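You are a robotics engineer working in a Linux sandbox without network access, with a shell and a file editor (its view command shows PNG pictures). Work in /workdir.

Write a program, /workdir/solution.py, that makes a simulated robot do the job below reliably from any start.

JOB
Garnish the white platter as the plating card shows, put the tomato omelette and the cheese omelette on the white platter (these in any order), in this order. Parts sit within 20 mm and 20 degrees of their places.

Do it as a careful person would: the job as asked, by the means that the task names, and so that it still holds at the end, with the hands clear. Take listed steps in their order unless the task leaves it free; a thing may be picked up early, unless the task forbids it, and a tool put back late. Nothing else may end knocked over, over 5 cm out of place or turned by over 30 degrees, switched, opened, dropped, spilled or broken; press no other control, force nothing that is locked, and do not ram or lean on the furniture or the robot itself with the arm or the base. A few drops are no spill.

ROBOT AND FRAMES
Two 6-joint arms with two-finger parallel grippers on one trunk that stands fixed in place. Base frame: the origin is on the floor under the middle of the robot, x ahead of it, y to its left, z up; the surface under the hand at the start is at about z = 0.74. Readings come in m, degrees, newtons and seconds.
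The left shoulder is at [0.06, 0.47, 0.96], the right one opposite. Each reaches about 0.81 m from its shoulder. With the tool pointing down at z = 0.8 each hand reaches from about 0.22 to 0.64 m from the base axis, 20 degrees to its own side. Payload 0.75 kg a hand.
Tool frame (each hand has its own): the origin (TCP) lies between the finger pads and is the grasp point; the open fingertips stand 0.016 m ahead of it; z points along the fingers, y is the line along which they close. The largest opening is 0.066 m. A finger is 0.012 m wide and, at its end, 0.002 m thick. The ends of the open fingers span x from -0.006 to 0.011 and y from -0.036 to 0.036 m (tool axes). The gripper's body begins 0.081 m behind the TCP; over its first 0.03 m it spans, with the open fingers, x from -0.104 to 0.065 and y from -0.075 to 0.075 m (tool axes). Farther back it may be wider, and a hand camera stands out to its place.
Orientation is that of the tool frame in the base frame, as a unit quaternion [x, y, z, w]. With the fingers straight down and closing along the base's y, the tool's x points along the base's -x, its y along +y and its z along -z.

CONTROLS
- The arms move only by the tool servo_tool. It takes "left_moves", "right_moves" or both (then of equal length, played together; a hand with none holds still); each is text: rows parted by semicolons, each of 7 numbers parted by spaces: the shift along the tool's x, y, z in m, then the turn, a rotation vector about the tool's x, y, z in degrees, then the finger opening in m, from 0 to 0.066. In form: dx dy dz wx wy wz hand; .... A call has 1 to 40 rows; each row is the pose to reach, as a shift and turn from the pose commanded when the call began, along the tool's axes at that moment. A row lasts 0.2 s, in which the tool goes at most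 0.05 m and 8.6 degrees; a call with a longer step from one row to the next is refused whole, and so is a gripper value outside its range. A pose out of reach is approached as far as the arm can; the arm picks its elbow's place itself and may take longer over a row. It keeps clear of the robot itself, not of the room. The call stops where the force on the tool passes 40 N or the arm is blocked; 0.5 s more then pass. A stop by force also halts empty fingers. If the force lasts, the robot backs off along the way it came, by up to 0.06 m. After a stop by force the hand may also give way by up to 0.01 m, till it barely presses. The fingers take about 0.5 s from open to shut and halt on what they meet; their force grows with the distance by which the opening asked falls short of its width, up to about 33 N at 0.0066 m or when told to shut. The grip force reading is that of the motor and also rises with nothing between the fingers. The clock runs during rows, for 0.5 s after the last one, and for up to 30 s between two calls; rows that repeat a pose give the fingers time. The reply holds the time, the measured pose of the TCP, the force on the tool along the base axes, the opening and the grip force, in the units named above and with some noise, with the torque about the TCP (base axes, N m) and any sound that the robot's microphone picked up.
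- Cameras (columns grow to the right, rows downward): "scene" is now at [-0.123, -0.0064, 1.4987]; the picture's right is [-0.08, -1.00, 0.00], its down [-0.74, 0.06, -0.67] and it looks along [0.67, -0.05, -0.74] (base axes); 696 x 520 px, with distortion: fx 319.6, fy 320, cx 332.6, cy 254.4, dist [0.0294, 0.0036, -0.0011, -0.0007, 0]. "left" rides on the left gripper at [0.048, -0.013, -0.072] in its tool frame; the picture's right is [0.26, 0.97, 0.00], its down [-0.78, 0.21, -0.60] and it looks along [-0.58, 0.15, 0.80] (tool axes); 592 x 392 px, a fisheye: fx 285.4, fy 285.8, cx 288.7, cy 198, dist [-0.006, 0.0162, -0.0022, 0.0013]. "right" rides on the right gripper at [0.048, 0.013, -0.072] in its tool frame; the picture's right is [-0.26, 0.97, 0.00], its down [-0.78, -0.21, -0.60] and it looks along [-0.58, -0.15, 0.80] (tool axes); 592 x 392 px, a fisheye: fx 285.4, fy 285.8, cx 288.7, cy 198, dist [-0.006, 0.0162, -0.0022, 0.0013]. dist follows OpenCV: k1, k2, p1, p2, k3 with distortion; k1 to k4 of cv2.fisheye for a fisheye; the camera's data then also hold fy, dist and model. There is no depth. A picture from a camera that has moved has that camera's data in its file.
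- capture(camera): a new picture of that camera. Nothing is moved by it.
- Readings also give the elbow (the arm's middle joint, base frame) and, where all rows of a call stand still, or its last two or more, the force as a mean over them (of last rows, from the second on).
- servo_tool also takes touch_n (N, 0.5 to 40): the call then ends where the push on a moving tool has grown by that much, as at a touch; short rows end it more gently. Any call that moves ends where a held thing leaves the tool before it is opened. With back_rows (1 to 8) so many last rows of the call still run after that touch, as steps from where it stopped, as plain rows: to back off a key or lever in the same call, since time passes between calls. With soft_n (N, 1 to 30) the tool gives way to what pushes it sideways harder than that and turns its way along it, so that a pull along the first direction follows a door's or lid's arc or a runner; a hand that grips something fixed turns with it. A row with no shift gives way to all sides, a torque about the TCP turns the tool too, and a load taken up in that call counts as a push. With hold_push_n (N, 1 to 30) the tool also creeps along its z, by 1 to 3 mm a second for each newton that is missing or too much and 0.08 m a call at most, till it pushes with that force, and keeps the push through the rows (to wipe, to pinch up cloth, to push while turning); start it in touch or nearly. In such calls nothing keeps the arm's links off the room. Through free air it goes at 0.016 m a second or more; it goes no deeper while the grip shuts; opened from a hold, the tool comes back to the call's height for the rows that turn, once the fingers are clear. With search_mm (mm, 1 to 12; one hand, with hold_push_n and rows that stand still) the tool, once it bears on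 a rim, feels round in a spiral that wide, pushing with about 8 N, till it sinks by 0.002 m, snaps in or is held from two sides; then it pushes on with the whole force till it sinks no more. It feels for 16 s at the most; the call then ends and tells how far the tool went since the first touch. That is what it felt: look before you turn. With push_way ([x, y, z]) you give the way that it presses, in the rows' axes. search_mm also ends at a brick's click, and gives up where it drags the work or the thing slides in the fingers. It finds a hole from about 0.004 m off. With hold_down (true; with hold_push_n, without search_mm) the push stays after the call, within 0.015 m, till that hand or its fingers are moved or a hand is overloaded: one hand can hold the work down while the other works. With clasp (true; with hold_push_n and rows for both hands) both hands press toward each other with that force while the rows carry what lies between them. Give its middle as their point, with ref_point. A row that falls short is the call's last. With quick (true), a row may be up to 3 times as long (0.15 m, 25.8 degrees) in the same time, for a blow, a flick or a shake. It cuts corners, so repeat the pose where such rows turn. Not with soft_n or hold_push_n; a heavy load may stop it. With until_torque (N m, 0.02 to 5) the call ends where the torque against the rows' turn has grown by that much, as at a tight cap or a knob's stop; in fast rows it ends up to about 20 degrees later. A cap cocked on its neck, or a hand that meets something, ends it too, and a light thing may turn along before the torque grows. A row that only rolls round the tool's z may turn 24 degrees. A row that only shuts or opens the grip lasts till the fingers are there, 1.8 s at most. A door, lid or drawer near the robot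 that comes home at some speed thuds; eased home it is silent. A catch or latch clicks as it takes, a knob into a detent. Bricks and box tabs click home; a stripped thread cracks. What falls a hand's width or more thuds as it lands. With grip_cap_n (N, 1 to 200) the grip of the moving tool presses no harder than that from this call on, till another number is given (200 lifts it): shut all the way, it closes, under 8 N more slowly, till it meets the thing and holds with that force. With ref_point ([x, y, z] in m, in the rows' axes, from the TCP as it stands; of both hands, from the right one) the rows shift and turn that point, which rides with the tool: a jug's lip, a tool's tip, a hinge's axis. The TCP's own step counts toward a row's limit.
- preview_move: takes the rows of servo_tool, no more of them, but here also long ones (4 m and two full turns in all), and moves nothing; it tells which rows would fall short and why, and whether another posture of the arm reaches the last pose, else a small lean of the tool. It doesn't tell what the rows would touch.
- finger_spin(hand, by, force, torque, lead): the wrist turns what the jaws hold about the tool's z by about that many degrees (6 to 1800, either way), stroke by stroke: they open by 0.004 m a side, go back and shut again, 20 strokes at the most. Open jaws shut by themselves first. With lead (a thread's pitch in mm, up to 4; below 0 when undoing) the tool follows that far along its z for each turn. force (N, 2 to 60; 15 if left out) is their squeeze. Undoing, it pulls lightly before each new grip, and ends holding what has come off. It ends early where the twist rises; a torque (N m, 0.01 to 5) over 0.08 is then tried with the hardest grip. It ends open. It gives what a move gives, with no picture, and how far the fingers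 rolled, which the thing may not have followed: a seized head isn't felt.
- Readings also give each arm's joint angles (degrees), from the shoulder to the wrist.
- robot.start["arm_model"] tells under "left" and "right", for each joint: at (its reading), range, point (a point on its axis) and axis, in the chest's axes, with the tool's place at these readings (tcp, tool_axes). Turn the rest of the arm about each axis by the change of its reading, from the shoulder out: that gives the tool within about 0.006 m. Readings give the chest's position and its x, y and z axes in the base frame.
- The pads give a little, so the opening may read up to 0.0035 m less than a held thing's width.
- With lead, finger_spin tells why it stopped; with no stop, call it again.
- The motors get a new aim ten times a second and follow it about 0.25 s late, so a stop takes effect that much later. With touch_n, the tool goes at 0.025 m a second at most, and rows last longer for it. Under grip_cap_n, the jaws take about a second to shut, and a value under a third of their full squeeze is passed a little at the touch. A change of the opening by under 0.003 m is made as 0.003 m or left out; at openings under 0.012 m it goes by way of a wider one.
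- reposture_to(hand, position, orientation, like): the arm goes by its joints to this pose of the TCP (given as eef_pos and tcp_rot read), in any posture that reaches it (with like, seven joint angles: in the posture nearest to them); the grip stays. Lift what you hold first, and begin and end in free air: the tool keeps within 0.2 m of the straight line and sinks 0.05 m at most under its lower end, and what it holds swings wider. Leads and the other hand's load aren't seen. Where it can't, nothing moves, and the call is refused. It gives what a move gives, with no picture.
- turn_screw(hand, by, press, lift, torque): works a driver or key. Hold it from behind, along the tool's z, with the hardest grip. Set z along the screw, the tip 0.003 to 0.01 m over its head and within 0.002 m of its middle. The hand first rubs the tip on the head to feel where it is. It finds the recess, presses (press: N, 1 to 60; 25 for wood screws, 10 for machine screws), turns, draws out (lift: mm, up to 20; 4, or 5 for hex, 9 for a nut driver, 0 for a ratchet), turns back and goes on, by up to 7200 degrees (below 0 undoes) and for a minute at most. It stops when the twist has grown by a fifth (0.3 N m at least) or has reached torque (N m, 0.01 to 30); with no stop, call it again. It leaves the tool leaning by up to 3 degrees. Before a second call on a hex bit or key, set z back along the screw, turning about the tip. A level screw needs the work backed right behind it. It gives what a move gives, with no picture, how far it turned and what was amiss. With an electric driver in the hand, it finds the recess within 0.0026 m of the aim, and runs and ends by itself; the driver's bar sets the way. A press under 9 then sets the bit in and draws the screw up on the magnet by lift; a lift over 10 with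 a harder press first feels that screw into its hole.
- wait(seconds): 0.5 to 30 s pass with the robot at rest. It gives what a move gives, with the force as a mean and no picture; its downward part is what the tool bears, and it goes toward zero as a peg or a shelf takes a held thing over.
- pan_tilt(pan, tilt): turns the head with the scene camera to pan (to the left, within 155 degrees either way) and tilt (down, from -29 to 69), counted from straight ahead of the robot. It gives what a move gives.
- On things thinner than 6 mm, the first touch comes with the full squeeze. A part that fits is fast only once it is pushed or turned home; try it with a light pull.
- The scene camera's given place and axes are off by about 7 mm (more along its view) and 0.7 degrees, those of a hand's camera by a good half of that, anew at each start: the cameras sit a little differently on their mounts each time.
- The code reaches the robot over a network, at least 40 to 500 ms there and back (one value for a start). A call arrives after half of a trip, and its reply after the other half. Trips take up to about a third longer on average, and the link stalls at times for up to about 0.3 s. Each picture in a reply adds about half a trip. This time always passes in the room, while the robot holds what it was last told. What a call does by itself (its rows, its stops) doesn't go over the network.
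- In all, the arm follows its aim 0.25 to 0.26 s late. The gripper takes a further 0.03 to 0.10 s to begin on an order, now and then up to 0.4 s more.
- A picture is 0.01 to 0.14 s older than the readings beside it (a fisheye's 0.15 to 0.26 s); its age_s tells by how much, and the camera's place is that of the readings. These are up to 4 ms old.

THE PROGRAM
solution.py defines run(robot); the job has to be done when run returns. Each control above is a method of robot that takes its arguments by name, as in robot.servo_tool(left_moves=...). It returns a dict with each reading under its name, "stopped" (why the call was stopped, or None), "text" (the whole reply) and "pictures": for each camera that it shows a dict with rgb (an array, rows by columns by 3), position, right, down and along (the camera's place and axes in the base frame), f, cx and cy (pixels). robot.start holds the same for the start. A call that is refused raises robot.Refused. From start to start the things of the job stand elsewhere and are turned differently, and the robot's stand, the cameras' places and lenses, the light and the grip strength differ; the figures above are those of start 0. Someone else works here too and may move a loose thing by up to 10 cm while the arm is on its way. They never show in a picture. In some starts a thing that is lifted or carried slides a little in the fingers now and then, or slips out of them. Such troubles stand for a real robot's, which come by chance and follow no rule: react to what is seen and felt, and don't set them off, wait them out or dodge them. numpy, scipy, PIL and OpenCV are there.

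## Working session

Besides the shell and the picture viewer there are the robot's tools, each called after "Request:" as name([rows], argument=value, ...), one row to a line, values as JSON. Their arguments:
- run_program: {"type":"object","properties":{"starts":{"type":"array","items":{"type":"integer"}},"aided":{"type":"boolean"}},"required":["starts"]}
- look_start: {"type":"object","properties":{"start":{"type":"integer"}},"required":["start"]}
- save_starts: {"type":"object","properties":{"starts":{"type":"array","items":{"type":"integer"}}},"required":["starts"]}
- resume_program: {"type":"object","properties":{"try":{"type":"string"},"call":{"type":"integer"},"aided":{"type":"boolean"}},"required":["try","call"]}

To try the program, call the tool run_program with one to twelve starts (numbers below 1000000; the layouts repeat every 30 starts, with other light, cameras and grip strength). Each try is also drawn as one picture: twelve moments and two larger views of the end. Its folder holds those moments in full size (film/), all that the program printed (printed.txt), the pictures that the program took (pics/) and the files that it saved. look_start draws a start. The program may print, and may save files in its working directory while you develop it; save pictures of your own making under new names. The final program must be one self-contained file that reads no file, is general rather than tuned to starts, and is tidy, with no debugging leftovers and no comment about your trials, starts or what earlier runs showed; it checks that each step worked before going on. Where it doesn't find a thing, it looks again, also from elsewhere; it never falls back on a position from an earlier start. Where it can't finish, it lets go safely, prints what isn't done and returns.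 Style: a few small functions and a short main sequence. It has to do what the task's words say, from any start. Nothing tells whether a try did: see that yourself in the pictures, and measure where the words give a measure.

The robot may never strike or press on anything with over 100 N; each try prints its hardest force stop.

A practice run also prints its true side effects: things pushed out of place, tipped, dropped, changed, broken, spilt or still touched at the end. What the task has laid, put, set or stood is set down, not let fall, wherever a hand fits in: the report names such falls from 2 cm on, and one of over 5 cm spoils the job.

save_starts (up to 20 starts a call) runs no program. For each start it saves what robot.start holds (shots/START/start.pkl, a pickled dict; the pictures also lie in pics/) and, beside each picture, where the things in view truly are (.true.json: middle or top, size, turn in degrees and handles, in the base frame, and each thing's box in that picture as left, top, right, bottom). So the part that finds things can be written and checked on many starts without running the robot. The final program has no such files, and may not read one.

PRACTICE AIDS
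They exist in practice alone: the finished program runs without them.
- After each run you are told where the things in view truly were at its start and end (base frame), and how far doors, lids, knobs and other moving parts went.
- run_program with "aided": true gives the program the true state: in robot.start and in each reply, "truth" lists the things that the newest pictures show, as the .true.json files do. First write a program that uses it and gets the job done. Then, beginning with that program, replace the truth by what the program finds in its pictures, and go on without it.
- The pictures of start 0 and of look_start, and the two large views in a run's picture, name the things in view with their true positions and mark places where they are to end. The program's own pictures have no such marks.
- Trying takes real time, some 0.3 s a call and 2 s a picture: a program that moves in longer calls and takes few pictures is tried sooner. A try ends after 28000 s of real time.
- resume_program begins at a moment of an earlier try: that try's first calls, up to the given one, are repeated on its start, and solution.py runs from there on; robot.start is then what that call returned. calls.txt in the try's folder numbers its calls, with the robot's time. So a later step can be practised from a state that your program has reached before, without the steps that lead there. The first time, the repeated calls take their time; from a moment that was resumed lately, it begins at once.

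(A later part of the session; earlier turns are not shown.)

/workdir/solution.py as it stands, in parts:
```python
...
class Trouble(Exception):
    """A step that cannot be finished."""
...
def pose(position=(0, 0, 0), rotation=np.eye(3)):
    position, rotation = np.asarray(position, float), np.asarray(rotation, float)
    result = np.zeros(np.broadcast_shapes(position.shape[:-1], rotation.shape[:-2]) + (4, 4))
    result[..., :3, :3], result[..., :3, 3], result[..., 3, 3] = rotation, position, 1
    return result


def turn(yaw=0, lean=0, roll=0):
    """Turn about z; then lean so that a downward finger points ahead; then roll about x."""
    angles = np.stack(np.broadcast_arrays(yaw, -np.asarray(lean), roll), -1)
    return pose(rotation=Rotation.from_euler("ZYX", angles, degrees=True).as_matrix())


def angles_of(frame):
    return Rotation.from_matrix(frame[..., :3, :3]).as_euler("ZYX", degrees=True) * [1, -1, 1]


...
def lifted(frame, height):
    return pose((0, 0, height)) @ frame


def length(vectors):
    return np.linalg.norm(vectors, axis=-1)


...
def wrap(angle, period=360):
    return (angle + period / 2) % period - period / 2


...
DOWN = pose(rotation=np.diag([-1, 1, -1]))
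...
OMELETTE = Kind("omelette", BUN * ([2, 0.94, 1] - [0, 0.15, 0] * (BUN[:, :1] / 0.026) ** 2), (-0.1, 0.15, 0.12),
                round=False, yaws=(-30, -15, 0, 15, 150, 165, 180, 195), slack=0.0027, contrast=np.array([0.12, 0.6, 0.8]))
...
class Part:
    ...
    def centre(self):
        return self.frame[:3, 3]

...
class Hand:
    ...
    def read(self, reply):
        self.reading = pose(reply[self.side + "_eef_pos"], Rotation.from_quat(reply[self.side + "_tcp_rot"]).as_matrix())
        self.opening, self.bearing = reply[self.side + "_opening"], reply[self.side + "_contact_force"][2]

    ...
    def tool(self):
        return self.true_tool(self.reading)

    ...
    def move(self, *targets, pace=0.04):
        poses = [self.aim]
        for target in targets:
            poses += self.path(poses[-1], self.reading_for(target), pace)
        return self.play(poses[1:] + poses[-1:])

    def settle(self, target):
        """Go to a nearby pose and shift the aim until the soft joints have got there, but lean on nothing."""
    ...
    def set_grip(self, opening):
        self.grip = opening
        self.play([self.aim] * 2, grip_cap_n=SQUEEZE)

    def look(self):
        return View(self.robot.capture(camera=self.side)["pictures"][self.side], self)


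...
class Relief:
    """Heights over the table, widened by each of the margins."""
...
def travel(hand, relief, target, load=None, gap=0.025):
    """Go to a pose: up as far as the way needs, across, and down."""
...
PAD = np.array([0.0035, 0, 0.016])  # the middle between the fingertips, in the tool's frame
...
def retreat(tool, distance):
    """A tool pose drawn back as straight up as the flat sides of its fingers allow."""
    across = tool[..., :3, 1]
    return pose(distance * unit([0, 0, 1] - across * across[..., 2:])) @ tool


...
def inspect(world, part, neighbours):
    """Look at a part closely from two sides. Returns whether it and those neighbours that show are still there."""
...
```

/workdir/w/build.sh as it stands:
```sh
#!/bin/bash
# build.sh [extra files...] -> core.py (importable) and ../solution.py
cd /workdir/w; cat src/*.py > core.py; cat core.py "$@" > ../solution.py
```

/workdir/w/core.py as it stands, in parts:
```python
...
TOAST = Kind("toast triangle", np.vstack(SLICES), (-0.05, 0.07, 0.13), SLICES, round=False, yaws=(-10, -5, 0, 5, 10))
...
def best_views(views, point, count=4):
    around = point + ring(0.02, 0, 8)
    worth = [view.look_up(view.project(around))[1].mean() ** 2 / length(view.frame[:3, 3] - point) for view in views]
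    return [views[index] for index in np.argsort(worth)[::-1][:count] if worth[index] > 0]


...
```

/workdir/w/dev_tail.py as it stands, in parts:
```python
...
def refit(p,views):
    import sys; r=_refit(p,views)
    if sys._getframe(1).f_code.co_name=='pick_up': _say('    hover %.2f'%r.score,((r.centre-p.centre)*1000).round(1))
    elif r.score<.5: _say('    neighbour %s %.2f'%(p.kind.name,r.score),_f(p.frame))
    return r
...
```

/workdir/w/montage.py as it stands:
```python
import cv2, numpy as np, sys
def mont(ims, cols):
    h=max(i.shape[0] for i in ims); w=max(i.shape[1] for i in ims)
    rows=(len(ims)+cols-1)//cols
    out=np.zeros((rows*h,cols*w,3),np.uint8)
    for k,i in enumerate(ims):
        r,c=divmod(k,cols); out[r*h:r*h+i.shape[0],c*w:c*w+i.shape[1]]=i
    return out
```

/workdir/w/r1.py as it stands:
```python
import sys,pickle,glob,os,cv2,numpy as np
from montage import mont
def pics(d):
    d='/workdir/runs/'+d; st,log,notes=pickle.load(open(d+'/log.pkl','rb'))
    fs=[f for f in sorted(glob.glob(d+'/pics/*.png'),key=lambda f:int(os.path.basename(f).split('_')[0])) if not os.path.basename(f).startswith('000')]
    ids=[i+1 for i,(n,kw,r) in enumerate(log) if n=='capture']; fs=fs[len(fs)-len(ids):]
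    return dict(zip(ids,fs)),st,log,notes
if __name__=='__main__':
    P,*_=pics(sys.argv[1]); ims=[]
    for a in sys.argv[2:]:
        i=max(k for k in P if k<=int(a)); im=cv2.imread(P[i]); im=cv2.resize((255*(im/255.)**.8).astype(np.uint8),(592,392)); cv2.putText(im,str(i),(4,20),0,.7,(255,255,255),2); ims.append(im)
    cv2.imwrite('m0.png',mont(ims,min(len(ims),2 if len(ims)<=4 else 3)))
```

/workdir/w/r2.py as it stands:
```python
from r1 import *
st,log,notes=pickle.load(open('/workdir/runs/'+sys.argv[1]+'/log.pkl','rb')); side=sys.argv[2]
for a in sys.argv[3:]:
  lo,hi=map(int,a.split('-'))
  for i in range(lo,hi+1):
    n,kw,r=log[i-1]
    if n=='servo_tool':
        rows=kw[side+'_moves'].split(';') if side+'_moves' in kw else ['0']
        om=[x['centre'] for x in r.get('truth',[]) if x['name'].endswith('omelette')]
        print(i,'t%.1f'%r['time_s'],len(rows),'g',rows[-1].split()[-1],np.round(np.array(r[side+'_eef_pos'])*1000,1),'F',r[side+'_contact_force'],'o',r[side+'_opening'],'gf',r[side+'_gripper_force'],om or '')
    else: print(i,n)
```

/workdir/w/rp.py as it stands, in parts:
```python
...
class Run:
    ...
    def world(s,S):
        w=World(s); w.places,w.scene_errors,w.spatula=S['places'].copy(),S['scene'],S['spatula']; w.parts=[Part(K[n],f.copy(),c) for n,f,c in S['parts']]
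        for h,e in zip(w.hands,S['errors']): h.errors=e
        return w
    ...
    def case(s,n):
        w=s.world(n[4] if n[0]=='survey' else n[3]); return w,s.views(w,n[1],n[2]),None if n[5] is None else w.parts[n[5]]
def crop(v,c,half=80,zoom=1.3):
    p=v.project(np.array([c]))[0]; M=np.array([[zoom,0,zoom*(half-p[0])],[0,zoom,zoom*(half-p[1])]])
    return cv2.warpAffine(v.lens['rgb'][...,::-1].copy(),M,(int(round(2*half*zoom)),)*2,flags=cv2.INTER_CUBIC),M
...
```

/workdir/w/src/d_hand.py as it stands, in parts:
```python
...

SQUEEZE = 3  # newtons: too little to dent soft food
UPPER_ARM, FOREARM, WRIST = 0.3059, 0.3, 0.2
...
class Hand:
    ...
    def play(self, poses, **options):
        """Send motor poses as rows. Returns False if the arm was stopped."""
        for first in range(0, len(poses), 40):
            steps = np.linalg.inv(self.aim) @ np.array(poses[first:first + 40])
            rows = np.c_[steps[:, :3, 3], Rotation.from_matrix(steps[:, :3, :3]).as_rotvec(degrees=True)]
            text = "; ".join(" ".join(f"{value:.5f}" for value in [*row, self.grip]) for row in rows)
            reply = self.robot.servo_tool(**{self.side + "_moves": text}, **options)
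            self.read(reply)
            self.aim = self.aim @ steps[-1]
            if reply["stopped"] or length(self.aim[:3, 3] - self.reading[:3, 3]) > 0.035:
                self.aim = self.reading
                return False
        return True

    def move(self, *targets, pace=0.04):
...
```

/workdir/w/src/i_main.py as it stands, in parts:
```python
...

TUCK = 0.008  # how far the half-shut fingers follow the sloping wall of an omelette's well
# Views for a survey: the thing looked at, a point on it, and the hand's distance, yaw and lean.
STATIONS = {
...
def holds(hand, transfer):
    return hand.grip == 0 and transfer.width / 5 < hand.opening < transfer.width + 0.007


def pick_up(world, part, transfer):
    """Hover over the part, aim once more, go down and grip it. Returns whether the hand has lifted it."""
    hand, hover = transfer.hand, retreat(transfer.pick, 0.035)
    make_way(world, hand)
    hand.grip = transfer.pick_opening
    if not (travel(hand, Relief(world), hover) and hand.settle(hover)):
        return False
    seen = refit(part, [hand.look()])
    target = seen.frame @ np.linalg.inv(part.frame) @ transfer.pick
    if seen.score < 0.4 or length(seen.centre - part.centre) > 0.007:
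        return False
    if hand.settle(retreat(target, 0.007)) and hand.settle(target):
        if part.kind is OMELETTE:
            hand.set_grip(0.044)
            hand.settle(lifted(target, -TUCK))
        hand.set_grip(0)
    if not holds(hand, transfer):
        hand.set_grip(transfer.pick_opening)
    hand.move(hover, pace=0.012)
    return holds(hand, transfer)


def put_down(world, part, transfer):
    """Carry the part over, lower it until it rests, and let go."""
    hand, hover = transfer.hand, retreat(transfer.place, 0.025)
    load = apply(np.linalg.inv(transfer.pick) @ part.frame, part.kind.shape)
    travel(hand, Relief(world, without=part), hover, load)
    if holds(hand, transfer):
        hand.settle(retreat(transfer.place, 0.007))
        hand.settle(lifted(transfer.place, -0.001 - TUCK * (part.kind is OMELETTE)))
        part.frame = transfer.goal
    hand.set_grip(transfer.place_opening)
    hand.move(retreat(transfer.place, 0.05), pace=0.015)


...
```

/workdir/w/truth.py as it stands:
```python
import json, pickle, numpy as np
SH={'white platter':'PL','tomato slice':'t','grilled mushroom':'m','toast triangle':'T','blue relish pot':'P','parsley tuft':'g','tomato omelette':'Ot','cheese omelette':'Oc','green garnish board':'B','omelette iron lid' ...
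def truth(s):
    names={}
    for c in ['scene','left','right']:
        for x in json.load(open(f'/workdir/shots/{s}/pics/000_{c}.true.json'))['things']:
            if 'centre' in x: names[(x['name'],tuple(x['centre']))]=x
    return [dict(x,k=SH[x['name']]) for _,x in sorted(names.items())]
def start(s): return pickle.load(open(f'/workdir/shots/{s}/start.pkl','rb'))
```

Request:
resume_program(try="014_start66", call=478, aided=true)

```text
start 66: the program ran to its end; ended at 836 s after 2 calls; force stops 0; side effects: none; picture: runs/015_start66/film.png
truly, at the start (base frame, m): white platter middle [0.407, -0.052, 0.748], turned -86.0 degrees; tomato slice middle [0.284, -0.282, 0.754], turned 174.0 degrees; tomato slice middle [0.289, -0.453, 0.756], turned 80.0 degrees; tomato slice middle [0.585, -0.526, 0.746], turned 119.0 degrees; tomato slice middle [0.448, -0.552, 0.746], turned 85.0 degrees; grilled mushroom middle [0.659, -0.454, 0.75], turned 156.0 degrees; grilled mushroom middle [0.592, -0.385, 0.762], turned -177.0 degrees; grilled mushroom middle [0.386, -0.383, 0.762], turned 75.0 degrees; toast triangle middle [0.355, -0.514, 0.747], turned 1.0 degrees; toast triangle middle [0.525, -0.319, 0.759], turned 18.0 degrees; blue relish pot middle [0.482, -0.434, 0.765], turned 92.0 degrees; parsley tuft middle [0.313, -0.36, 0.763], turned -103.0 degrees; tomato omelette middle [0.455, 0.296, 0.787]; white platter top [0.407, -0.052, 0.746], turned -86.0 degrees; cheese omelette middle [0.455, 0.193, 0.788]; omelette iron lid middle [0.559, 0.245, 0.876], turned to 104.0 degrees (shut 0.0, open 104.0)
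truly, at the end (base frame, m): white platter middle [0.407, -0.053, 0.748], turned -85.0 degrees; tomato slice middle [0.477, 0.07, 0.752], turned 72.0 degrees; tomato slice middle [0.426, 0.064, 0.752], turned -5.0 degrees; tomato slice middle [0.324, 0.056, 0.752], turned 60.0 degrees; tomato slice middle [0.375, 0.06, 0.752], turned 90.0 degrees; grilled mushroom middle [0.339, -0.174, 0.756], turned 178.0 degrees; grilled mushroom middle [0.385, -0.17, 0.756], turned -174.0 degrees; grilled mushroom middle [0.433, -0.167, 0.756], turned 93.0 degrees; toast triangle middle [0.49, -0.089, 0.753], turned 94.0 degrees; toast triangle middle [0.485, -0.005, 0.753], turned 93.0 degrees; blue relish pot middle [0.486, -0.158, 0.759], turned 94.0 degrees; parsley tuft middle [0.321, -0.059, 0.757], turned -122.0 degrees; tomato omelette middle [0.455, 0.296, 0.787]; white platter top [0.407, -0.053, 0.746], turned -85.0 degrees; cheese omelette middle [0.4, -0.083, 0.758]; omelette iron lid middle [0.559, 0.245, 0.876], turned to 104.0 degrees (shut 0.0, open 104.0)
truly, parts that move: omelette iron lid turns from 0 (shut) to 104 (open) degrees: 104 at the start, 104 to 104 on the way, 104 at the end
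Traceback (most recent call last):
  File "solution.py", line 1094, in run
    try: _run(rec)
         ~~~~^^^^^
  File "solution.py", line 1047, in run
    serve(world, step)
    ~~~~~^^^^^^^^^^^^^
  File "solution.py", line 1123, in serve
    yaw=wrap(x['yaw']+142,180)-142
             ~^^^^^^^
KeyError: 'yaw'

calls 2 {'survey': 0, 'pick_up': 0, 'put_down': 0} 1s
```

```bash
cd /workdir/w; sed -i "s/yaw=wrap(x\['yaw'\]+142,180)-142/yaw=-142/; s/x\['size'\],/x.get('size'),/" x1_tail.py; ./build.sh dev_tail.py resume_tail.py x1_tail.py; python -c "import ast;ast.parse(open('../solution.py').read())"; grep -n "yaw=-142" ../solution.py | cut -c1-80
```

```text
1123:        yaw=-142
```

Request:
resume_program(try="014_start66", call=478, aided=true)

```text
start 66: the program ran to its end; ended at 995 s after 109 calls; force stops 0; side effects: none; picture: runs/016_start66/film.png
truly, at the start (base frame, m): white platter middle [0.407, -0.052, 0.748], turned -86.0 degrees; tomato slice middle [0.284, -0.282, 0.754], turned 174.0 degrees; tomato slice middle [0.289, -0.453, 0.756], turned 80.0 degrees; tomato slice middle [0.585, -0.526, 0.746], turned 119.0 degrees; tomato slice middle [0.448, -0.552, 0.746], turned 85.0 degrees; grilled mushroom middle [0.659, -0.454, 0.75], turned 156.0 degrees; grilled mushroom middle [0.592, -0.385, 0.762], turned -177.0 degrees; grilled mushroom middle [0.386, -0.383, 0.762], turned 75.0 degrees; toast triangle middle [0.355, -0.514, 0.747], turned 1.0 degrees; toast triangle middle [0.525, -0.319, 0.759], turned 18.0 degrees; blue relish pot middle [0.482, -0.434, 0.765], turned 92.0 degrees; parsley tuft middle [0.313, -0.36, 0.763], turned -103.0 degrees; tomato omelette middle [0.455, 0.296, 0.787]; white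 platter top [0.407, -0.052, 0.746], turned -86.0 degrees; cheese omelette middle [0.455, 0.193, 0.788]; omelette iron lid middle [0.559, 0.245, 0.876], turned to 104.0 degrees (shut 0.0, open 104.0)
truly, at the end (base frame, m): white platter middle [0.407, -0.053, 0.748], turned -85.0 degrees; tomato slice middle [0.477, 0.07, 0.752], turned 72.0 degrees; tomato slice middle [0.426, 0.064, 0.752], turned -5.0 degrees; tomato slice middle [0.324, 0.056, 0.752], turned 60.0 degrees; tomato slice middle [0.375, 0.06, 0.752], turned 90.0 degrees; grilled mushroom middle [0.339, -0.174, 0.756], turned 178.0 degrees; grilled mushroom middle [0.385, -0.17, 0.756], turned -174.0 degrees; grilled mushroom middle [0.433, -0.167, 0.756], turned 93.0 degrees; toast triangle middle [0.49, -0.089, 0.753], turned 94.0 degrees; toast triangle middle [0.485, -0.005, 0.753], turned 93.0 degrees; blue relish pot middle [0.486, -0.158, 0.759], turned 94.0 degrees; parsley tuft middle [0.321, -0.059, 0.757], turned -122.0 degrees; tomato omelette middle [0.458, 0.29, 0.788]; white platter top [0.407, -0.053, 0.746], turned -85.0 degrees; cheese omelette middle [0.4, -0.083, 0.758]; green garnish board middle [0.455, -0.375, 0.746], turned -90.0 degrees
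truly, parts that move: omelette iron lid turns from 0 (shut) to 104 (open) degrees: 104 at the start, 104 to 104 on the way, 104 at the end
3 [(0.044, 0.008)] 8 None down o57 f0.0 z2|tuck o44 f0.1 z2 Fz8.4|grip o23 f2.6 z2|lift o13 f2.0 z9| o0 f13.4 z6| o0 f13.9 z6| o0 f14.1 z7
3 [(0.044, 0.008), (0.034, 0.014)] 8 None down o58 f0.0 z10|tuck o45 f0.0 z2 Fz1.4|tuck o33 f1.3 z-5 Fz3.4|grip o27 f2.0 z-5|lift o24 f2.0 z2| o20 f2.0 z7| o17 f2.3 z8| o17 f1.9 z8
5 [(0.044, 0.008)] 8 None down o58 f0.0 z2|tuck o43 f0.1 z-5 Fz0.6|grip o18 f3.7 z-6|lift o18 f3.6 z-5| o15 f3.7 z-5| o15 f3.9 z-5| o15 f4.2 z-4
5 [(0.044, 0.008), (0.034, 0.014)] 8 None down o58 f0.0 z3|tuck o44 f0.2 z2 Fz4.5|tuck o33 f0.0 z1 Fz8.1|grip o15 f3.6 z1|lift o14 f3.2 z4| o14 f3.3 z5| o14 f3.4 z6| o14 f3.5 z6
Stopped: end
Not in place: omelette
calls 109 {'survey': 0, 'pick_up': 0, 'put_down': 0} 156s
```

```bash
cd /workdir/w; python - <<'E'
from r1 import *
P,st,log,notes=pics('016_start66'); ims=[]
for k in sorted(P)[1:]:
    im=cv2.imread(P[k])[90:392,110:490]; im=cv2.resize((255*(im/255.)**.7).astype(np.uint8),(304,242)); cv2.putText(im,str(k),(4,20),0,.6,(255,255,255),2); ims.append(im)
cv2.imwrite('m0.png',mont(ims,4))
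E
python r2.py 016_start66 left 2-20 | cut -c1-135
```

```text
2 t836.3 2 g 0.06600 [438.1 291.  848.4] F [-3.3, 1.4, 0.9] o 0.0659 gf 0.0 [[0.455, 0.296, 0.787], [0.4, -0.083, 0.758]]
3 t842.5 27 g 0.05800 [459.3 282.4 840.5] F [0.0, 0.1, 1.9] o 0.0571 gf 0.0 [[0.455, 0.296, 0.787], [0.4, -0.083, 0.758]]
4 t843.6 3 g 0.05800 [460.1 284.4 838.2] F [0.9, -0.2, 1.5] o 0.0571 gf 0.2 [[0.455, 0.296, 0.787], [0.4, -0.083, 0.758]]
5 t845.3 5 g 0.05800 [461.4 284.8 815.2] F [1.5, 0.6, 1.8] o 0.0571 gf 0.0 [[0.455, 0.296, 0.787], [0.4, -0.083, 0.758]]
6 t846.5 3 g 0.05800 [459.8 285.5 813.7] F [0.7, -0.2, 0.5] o 0.0571 gf 0.0 [[0.455, 0.296, 0.787], [0.4, -0.083, 0.758]]
7 t847.7 3 g 0.05800 [459.6 285.6 813.5] F [1.5, -0.9, 1.4] o 0.0571 gf 0.1 [[0.455, 0.296, 0.787], [0.4, -0.083, 0.758]]
8 t848.9 3 g 0.05800 [459.4 285.6 813.4] F [-1.0, 0.7, 0.9] o 0.0571 gf 0.1 [[0.455, 0.296, 0.787], [0.4, -0.083, 0.758]]
9 t850.1 3 g 0.05800 [459.6 285.6 810.9] F [-2.0, 1.4, 2.8] o 0.0571 gf 0.2 [[0.455, 0.296, 0.787], [0.4, -0.083, 0.758]]
10 t851.3 3 g 0.05800 [459.4 285.8 807.6] F [-3.5, 1.9, 2.4] o 0.0571 gf 0.0 [[0.455, 0.296, 0.787], [0.4, -0.083, 0.758]]
11 t852.9 2 g 0.04400 [459.9 285.3 807.6] F [-2.9, 1.6, 3.6] o 0.0444 gf 0.0 [[0.459, 0.291, 0.787], [0.4, -0.083, 0.758]]
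12 t854.1 3 g 0.04400 [460.6 284.7 807.1] F [-8.5, 3.8, 16.1] o 0.043 gf 0.0 [[0.46, 0.29, 0.787], [0.4, -0.083, 0.758]]
13 t855.3 2 g 0.04400 [460.3 284.9 807.3] F [-5.4, 2.4, 8.4] o 0.0437 gf 0.1 [[0.46, 0.291, 0.787], [0.4, -0.083, 0.758]]
14 t857.7 2 g 0.00000 [460.4 284.9 807.2] F [-3.7, 0.9, 2.0] o 0.0226 gf 2.6 [[0.46, 0.29, 0.787], [0.4, -0.083, 0.758]]
15 capture
16 t859.9 4 g 0.00000 [456.1 286.  815.3] F [2.6, -1.6, -2.2] o 0.0134 gf 2.0 [[0.456, 0.292, 0.788], [0.4, -0.083, 0.758]]
17 capture
18 t863.0 12 g 0.00000 [456.4 285.2 816.6] F [0.2, -0.7, -2.2] o 0.0 gf 13.4 [[0.446, 0.303, 0.793], [0.4, -0.083, 0.758]]
19 t866.0 12 g 0.00000 [457.1 285.2 817.3] F [0.3, 0.5, -1.4] o 0.0 gf 13.9 [[0.446, 0.303, 0.793], [0.4, -0.083, 0.758]]
20 t869.0 12 g 0.00000 [457.3 284.9 817.9] F [0.3, 0.0, -1.9] o 0.0 gf 14.1 [[0.446, 0.302, 0.793], [0.4, -0.083, 0.758]]
```

View /workdir/w/m0.png

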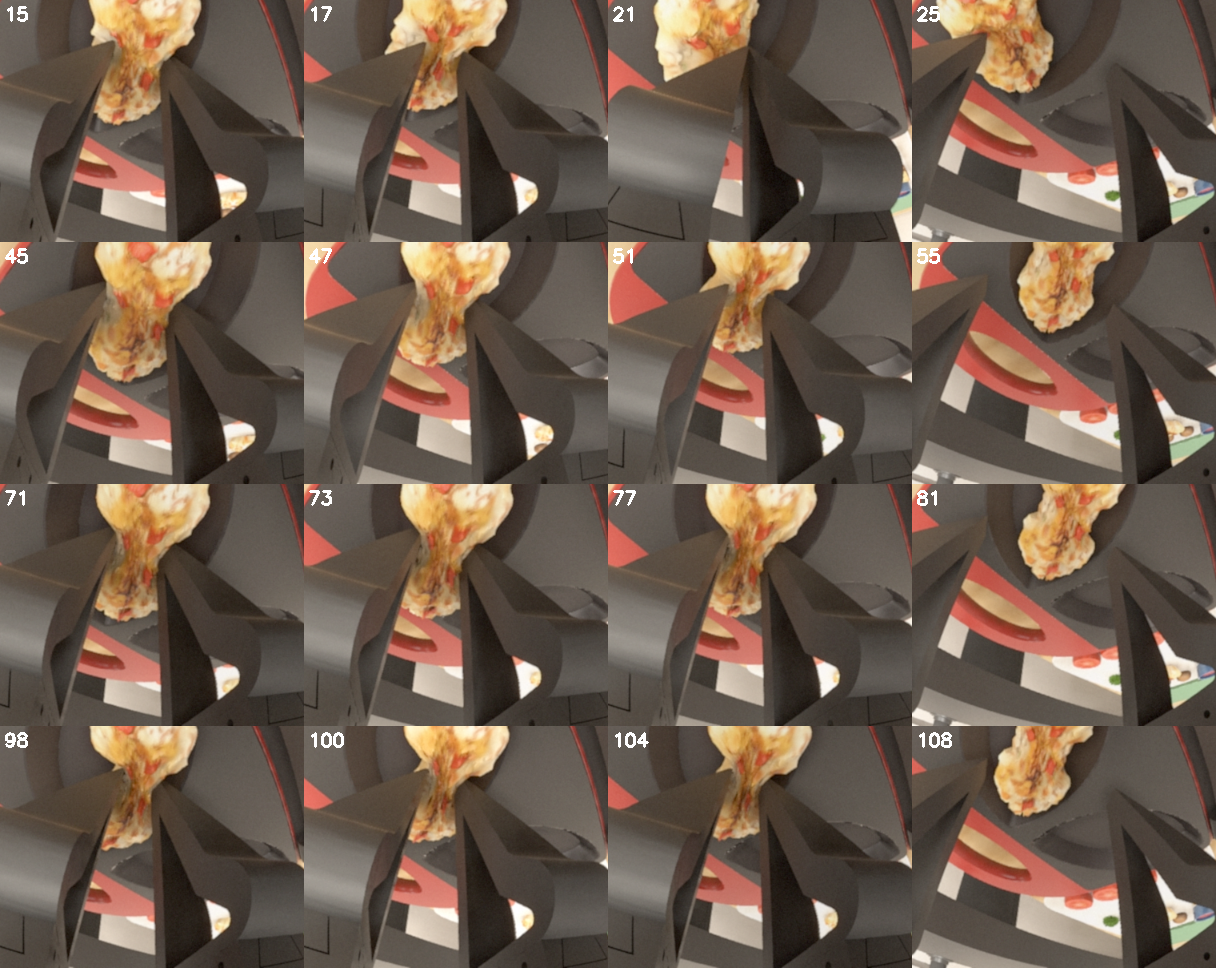

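```bash
cd /workdir/w; cat > x1_tail.py <<'E'

def _om(r,h):
    oms=[x for x in r['truth'] if x['name'].endswith('omelette')]
    x=min(oms,key=lambda x:length(x['centre']-h.tool[:3,3])); return x
def _rep(h,tag=''):
    r=[l[2] for l in REC.log if l[0]!='capture'][-1]; x=_om(r,h); rel=(np.linalg.inv(h.tool)@[*x['centre'],1])[:3]-PAD
    return '%s o%.0f f%.1f z%.0f'%(tag,h.opening*1000,r[h.side+'_gripper_force'],rel[2]*1000)
def serve(world,step):
    global SQUEEZE
    h=world.hands[0]; part=[p for p in world.parts if p.kind is OMELETTE and p.centre[1]>0.25][0]
    for force,tucks,lean in VARIANTS:
        SQUEEZE=force; inspect(world,part,[])
        pick=pose(part.centre+(0,0,0.003))@turn(wrap(angles_of(part.frame)[0]+142,180)-142,lean)@DOWN@pose(-PAD); hover=retreat(pick,0.03)
        h.grip=0.058; travel(h,Relief(world),hover); h.settle(hover); seen=refit(part,[h.look()]); pick=seen.frame@np.linalg.inv(part.frame)@pick
        h.settle(retreat(pick,.007)); h.settle(pick); out=[_rep(h,'down')]
        for o,d in tucks:
            h.set_grip(o); h.settle(lifted(pick,-d)); out.append(_rep(h,'tuck')+' Fz%.1f'%h.bearing)
        h.set_grip(0); out.append(_rep(h,'grip'))
        h.move(retreat(pick,0.024),pace=0.012); out.append(_rep(h,'lift')); h.look()
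        for k in range(2): h.move(pose((-0.04,0,0))@retreat(pick,0.03),retreat(pick,0.024),pace=0.03); out.append(_rep(h))
        h.move(lifted(pick,0.0),pace=0.01); h.set_grip(0.058); h.move(hover,pace=0.012)
        print(force,tucks,lean,'|'.join(out))
    inspect(world,part,[])
    raise Trouble('end')
VARIANTS=[(4,[(0.044,0.008),(0.034,0.013)],8),(5,[(0.044,0.008),(0.034,0.013)],8),(4,[(0.044,0.008),(0.034,0.013)],32),(5,[(0.044,0.008)],8)]
E
./build.sh dev_tail.py resume_tail.py x1_tail.py; python -c "import ast;ast.parse(open('../solution.py').read())"
```

```text
(no output)
```

Request:
resume_program(try="014_start66", call=478, aided=true)

```text
start 66: the program ran to its end; ended at 1020 s after 111 calls; force stops 0; side effects: none; picture: runs/017_start66/film.png
truly, at the start (base frame, m): white platter middle [0.407, -0.052, 0.748], turned -86.0 degrees; tomato slice middle [0.284, -0.282, 0.754], turned 174.0 degrees; tomato slice middle [0.289, -0.453, 0.756], turned 80.0 degrees; tomato slice middle [0.585, -0.526, 0.746], turned 119.0 degrees; tomato slice middle [0.448, -0.552, 0.746], turned 85.0 degrees; grilled mushroom middle [0.659, -0.454, 0.75], turned 156.0 degrees; grilled mushroom middle [0.592, -0.385, 0.762], turned -177.0 degrees; grilled mushroom middle [0.386, -0.383, 0.762], turned 75.0 degrees; toast triangle middle [0.355, -0.514, 0.747], turned 1.0 degrees; toast triangle middle [0.525, -0.319, 0.759], turned 18.0 degrees; blue relish pot middle [0.482, -0.434, 0.765], turned 92.0 degrees; parsley tuft middle [0.313, -0.36, 0.763], turned -103.0 degrees; tomato omelette middle [0.455, 0.296, 0.787]; white platter top [0.407, -0.052, 0.746], turned -86.0 degrees; cheese omelette middle [0.455, 0.193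, 0.788]; omelette iron lid middle [0.559, 0.245, 0.876], turned to 104.0 degrees (shut 0.0, open 104.0)
truly, at the end (base frame, m): white platter middle [0.407, -0.053, 0.748], turned -85.0 degrees; tomato slice middle [0.477, 0.07, 0.752], turned 72.0 degrees; tomato slice middle [0.426, 0.064, 0.752], turned -5.0 degrees; tomato slice middle [0.324, 0.056, 0.752], turned 60.0 degrees; tomato slice middle [0.375, 0.06, 0.752], turned 90.0 degrees; grilled mushroom middle [0.339, -0.174, 0.756], turned 178.0 degrees; grilled mushroom middle [0.385, -0.17, 0.756], turned -174.0 degrees; grilled mushroom middle [0.433, -0.167, 0.756], turned 93.0 degrees; toast triangle middle [0.49, -0.089, 0.753], turned 94.0 degrees; toast triangle middle [0.485, -0.005, 0.753], turned 93.0 degrees; blue relish pot middle [0.486, -0.158, 0.759], turned 94.0 degrees; parsley tuft middle [0.321, -0.059, 0.757], turned -122.0 degrees; tomato omelette middle [0.452, 0.288, 0.787]; white platter top [0.407, -0.053, 0.746], turned -85.0 degrees; cheese omelette middle [0.4, -0.083, 0.758]; stoneware mixing bowl middle [0.42, 0.65, 0.945], turned 90.0 degrees
truly, parts that move: omelette iron lid turns from 0 (shut) to 104 (open) degrees: 104 at the start, 104 to 104 on the way, 104 at the end
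4 [(0.044, 0.008), (0.034, 0.013)] 8 down o59 f0.0 z3|tuck o43 f0.7 z-5 Fz2.8|tuck o34 f0.8 z-10 Fz3.4|grip o28 f1.8 z-10|lift o28 f1.6 z-5| o27 f2.1 z-4| o27 f1.8 z-4
5 [(0.044, 0.008), (0.034, 0.013)] 8 down o57 f0.0 z3|tuck o44 f0.0 z-6 Fz-0.7|tuck o33 f1.1 z-9 Fz2.1|grip o21 f3.8 z-11|lift o18 f3.5 z-7| o18 f2.9 z-7| o18 f3.6 z-5
4 [(0.044, 0.008), (0.034, 0.013)] 32 down o57 f0.1 z2|tuck o45 f0.0 z-5 Fz3.5|tuck o33 f0.2 z-10 Fz7.1|grip o20 f3.5 z-10|lift o20 f2.3 z-8| o20 f2.6 z-8| o20 f2.4 z-8
5 [(0.044, 0.008)] 8 down o57 f0.1 z4|tuck o45 f0.1 z-6 Fz2.4|grip o20 f3.3 z-5|lift o16 f4.2 z-4| o16 f4.2 z-3| o16 f4.1 z-4
Stopped: end
Not in place: omelette
calls 111 {'survey': 0, 'pick_up': 0, 'put_down': 0} 148s
```

```bash
cd /workdir/w; python - <<'E'
from r1 import *
import glob
d=sorted(glob.glob('/workdir/runs/*_start66'))[-1].split('/')[-1]
P,st,log,notes=pics(d); ims=[]; ks=sorted(P)
for k in ks[0::4]+ks[3::4]:
    im=cv2.imread(P[k])[30:330,130:450]; im=cv2.resize((255*(im/255.)**.8).astype(np.uint8),(256,240)); cv2.putText(im,str(k),(4,20),0,.6,(255,255,255),2); ims.append(im)
cv2.imwrite('m0.png',mont(ims,5))
E
```

```text
(no output)
```

View /workdir/w/m0.png

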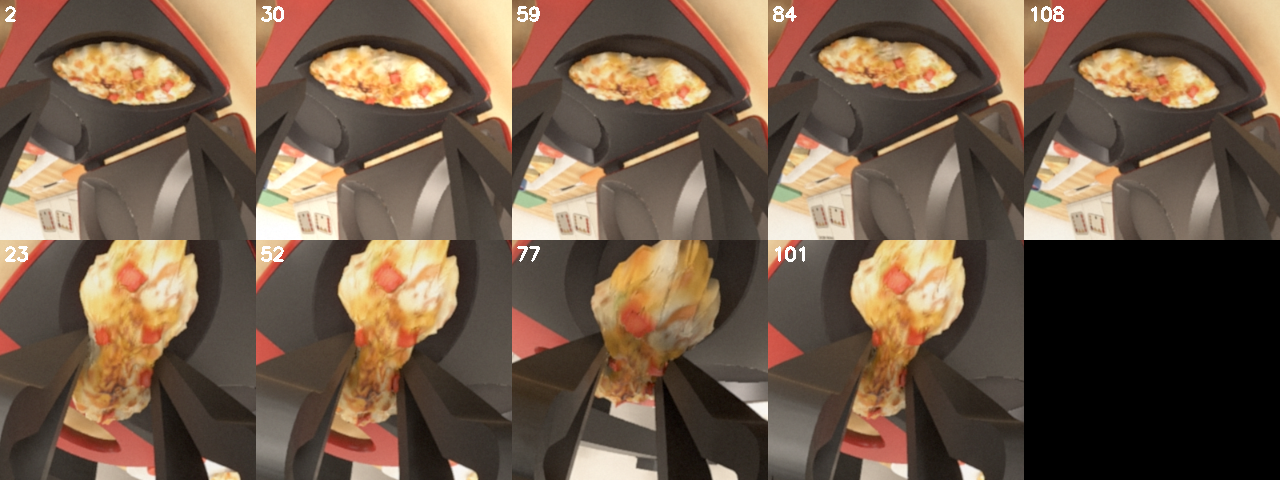

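```bash
cd /workdir/w; python - <<'E'
from rp import *
from truth import truth
import glob
for s in sorted(int(p.split('/')[-1]) for p in glob.glob('/workdir/shots/*')):
    T=truth(s); o=['%s%d@%s y%d'%(x['k'],x['tilt'],np.round(x['centre'],3).tolist(),x['yaw']) for x in T if x.get('tilt',0)>(40 if x['k']!='T' else 30) and x['k']!='L']
    if o and s<30: print(s,o)
R=Run('014_start64'); n=[n for n in R.notes if n[0]=='survey']; ims=[]
w,vs,_=R.case(n[1]); ts=[p for p in w.parts if p.kind is TOAST]; c=(ts[0].centre+ts[1].centre)/2
for v in best_views(vs[1:],c,3): ims.append(crop(v,c,110,1.8)[0])
ins=[x for x in R.notes if x[0]=='inspect' and x[3]['parts'][x[5]][0].startswith('toast')]
for x in ins:
    w,vs,p=R.case(x); ims.append(crop(vs[-1],w.parts[x[5]].centre,110,1.8)[0])
cv2.imwrite('m0.png',mont([cv2.resize(i,(310,310)) for i in ims[:8]],4))
E
```

```text
4 ['g180@[0.666, -0.396, 0.751] y-87', 'T90@[0.566, -0.148, 0.759] y-96']
12 ['m47@[0.577, -0.144, 0.756] y-156']
13 ['g46@[0.413, -0.261, 0.757] y-116']
16 ['g180@[0.63, -0.158, 0.751] y92']
24 ['m133@[0.426, -0.241, 0.753] y-1']
29 ['m142@[0.537, -0.238, 0.752] y171']
```

View /workdir/w/m0.png

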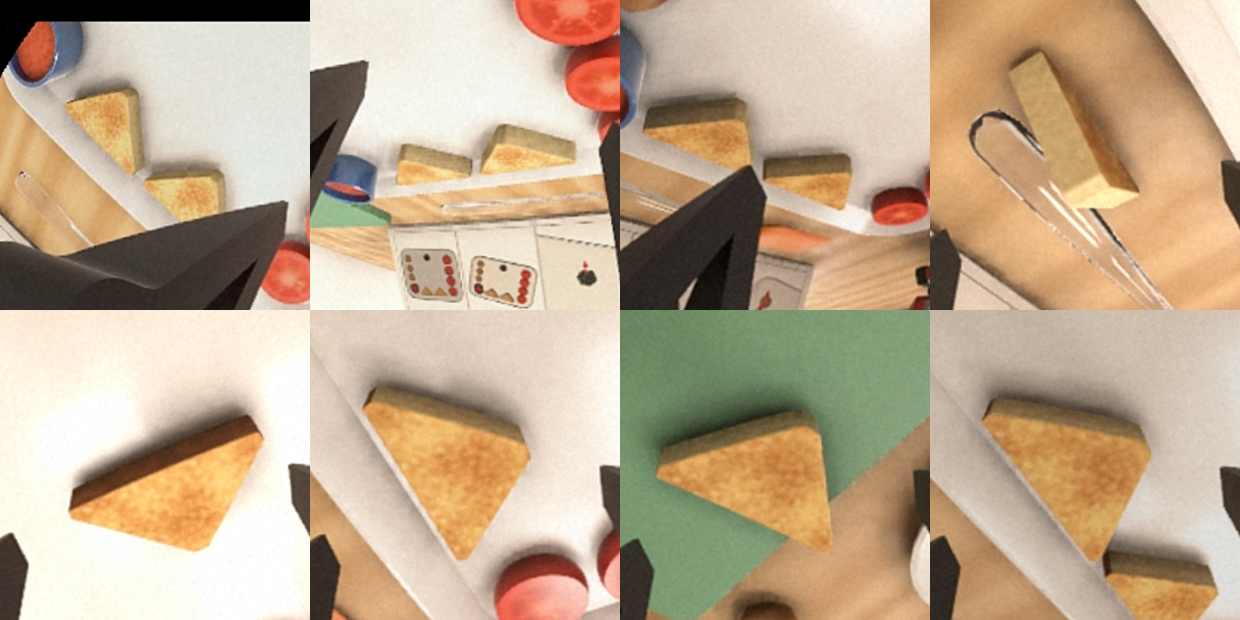

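```bash
cd /workdir/w; cat p6.py | head -50; ls ../runs | tr '\n' ' '
```

```text
from p4 import *
def one(d):
    world,hands,ov,views,close,st=cached(d); t=time.time(); find_parts(world,[ov]+views[:15]); t=time.time()-t; ps=world.parts; world.parts=[]; ground=Relief(world); world.parts=ps
    out='%s %d parts %.0fs'%(d[9:],len(world.parts),t); rec=[]
    for p in world.parts:
        e,i=min((length(world.gauge(x['centre'])-p.centre),i) for i,(v,x) in enumerate(close) if KINDS[x['name'].split()[-1]] is p.kind); x=close[i][1]
        q=locate(p.kind,p.frame,[close[i][0],close[i+1][0]]+best_views(views[:15],p.centre,2),ground); e2=length(world.gauge(x['centre'])-q.centre); tt=x.get('tilt',0)
        rec.append((p.kind.name,p.score,q.score,e,e2))
        if max(e,e2)>(.004 if p.kind.contrast is None else .008) or p.kind.contrast is None and max(abs(tilt(p.frame)-tt),abs(tilt(q.frame)-tt))>8: out+='\n    %s tilt %d: %.2f %dmm %d | %.2f %dmm %d'%(p.kind.name,tt,p.score,e*1000,tilt(p.frame),q.score,e2*1000,tilt(q.frame))
        if q.score>.5: p.frame=q.frame
    pickle.dump((world.spatula,[(p.kind.name,p.frame) for p in world.parts]),open('/tmp/P_%s.pkl'%d,'wb'))
    print(out,flush=True); return rec
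if __name__=='__main__':
    R=sum(Pool(2).map(one,RUNS),[])
    for k in N: print(k.name,np.percentile([r[1:3] for r in R if r[0]==k.name],[0,10,50,100],axis=0).T.round(2).tolist())
002_start1 004_start2 005_start24 005_start4 006_start4 007_start104 007_start121 008_start34 008_start54 009_start37 009_start41 009_start42 009_start46 009_start47 009_start49 009_start51 009_start53 009_start59 009_start60 010_start37 011_start37 012_start37 013_start61 013_start62 013_start63 013_start65 014_start60 014_start61 014_start64 014_start66 014_start68 014_start69 015_start66 016_start66 017_start66 
```

```bash
cd /workdir/w; python - <<'E'
import re
def sub(f,a,b):
    s=open('src/'+f).read(); assert s.count(a)==1,(f,a); open('src/'+f,'w').write(s.replace(a,b))
sub('d_hand.py','SQUEEZE = 3 ','SQUEEZE = 4 ')
sub('d_hand.py','''                self.aim = self.reading
                return False
''','''                self.aim = self.reading
                self.read(self.robot.wait(seconds=1.5))
                return False
''')
sub('i_main.py','''TUCK = 0.008  # how far the half-shut fingers follow the sloping wall of an omelette's well
''','''TUCKS = ((0.044, 0.008), (0.034, 0.013))  # openings and depths at which the fingers follow a well's wall under an omelette
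''')
sub('i_main.py','''        if part.kind is OMELETTE:
            hand.set_grip(0.044)
            hand.settle(lifted(target, -TUCK))
''','''        for opening, depth in TUCKS * (part.kind is OMELETTE):
            hand.set_grip(opening)
            hand.settle(lifted(target, -depth))
''')
sub('i_main.py','''    travel(hand, Relief(world, without=part), hover, load)
    if holds(hand, transfer):
        hand.settle(retreat(transfer.place, 0.007))
        hand.settle(lifted(transfer.place, -0.001 - TUCK * (part.kind is OMELETTE)))
        part.frame = transfer.goal
    hand.set_grip(transfer.place_opening)
    hand.move(retreat(transfer.place, 0.05), pace=0.015)
''','''    for gap in (0.018, 0.04):
        if not holds(hand, transfer) or travel(hand, Relief(world, without=part), hover, load, gap):
            break
    for stop in (retreat(transfer.place, 0.007), lifted(transfer.place, -0.009 if part.kind is OMELETTE else -0.001)):
        if holds(hand, transfer):
            part.frame = transfer.goal
            hand.settle(stop)
    hand.set_grip(transfer.place_opening)
    hand.move(retreat(hand.tool, 0.05), pace=0.015)
''')
E
./build.sh dev_tail.py; python -c "import ast;ast.parse(open('../solution.py').read())"
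```

```text
(no output)
```

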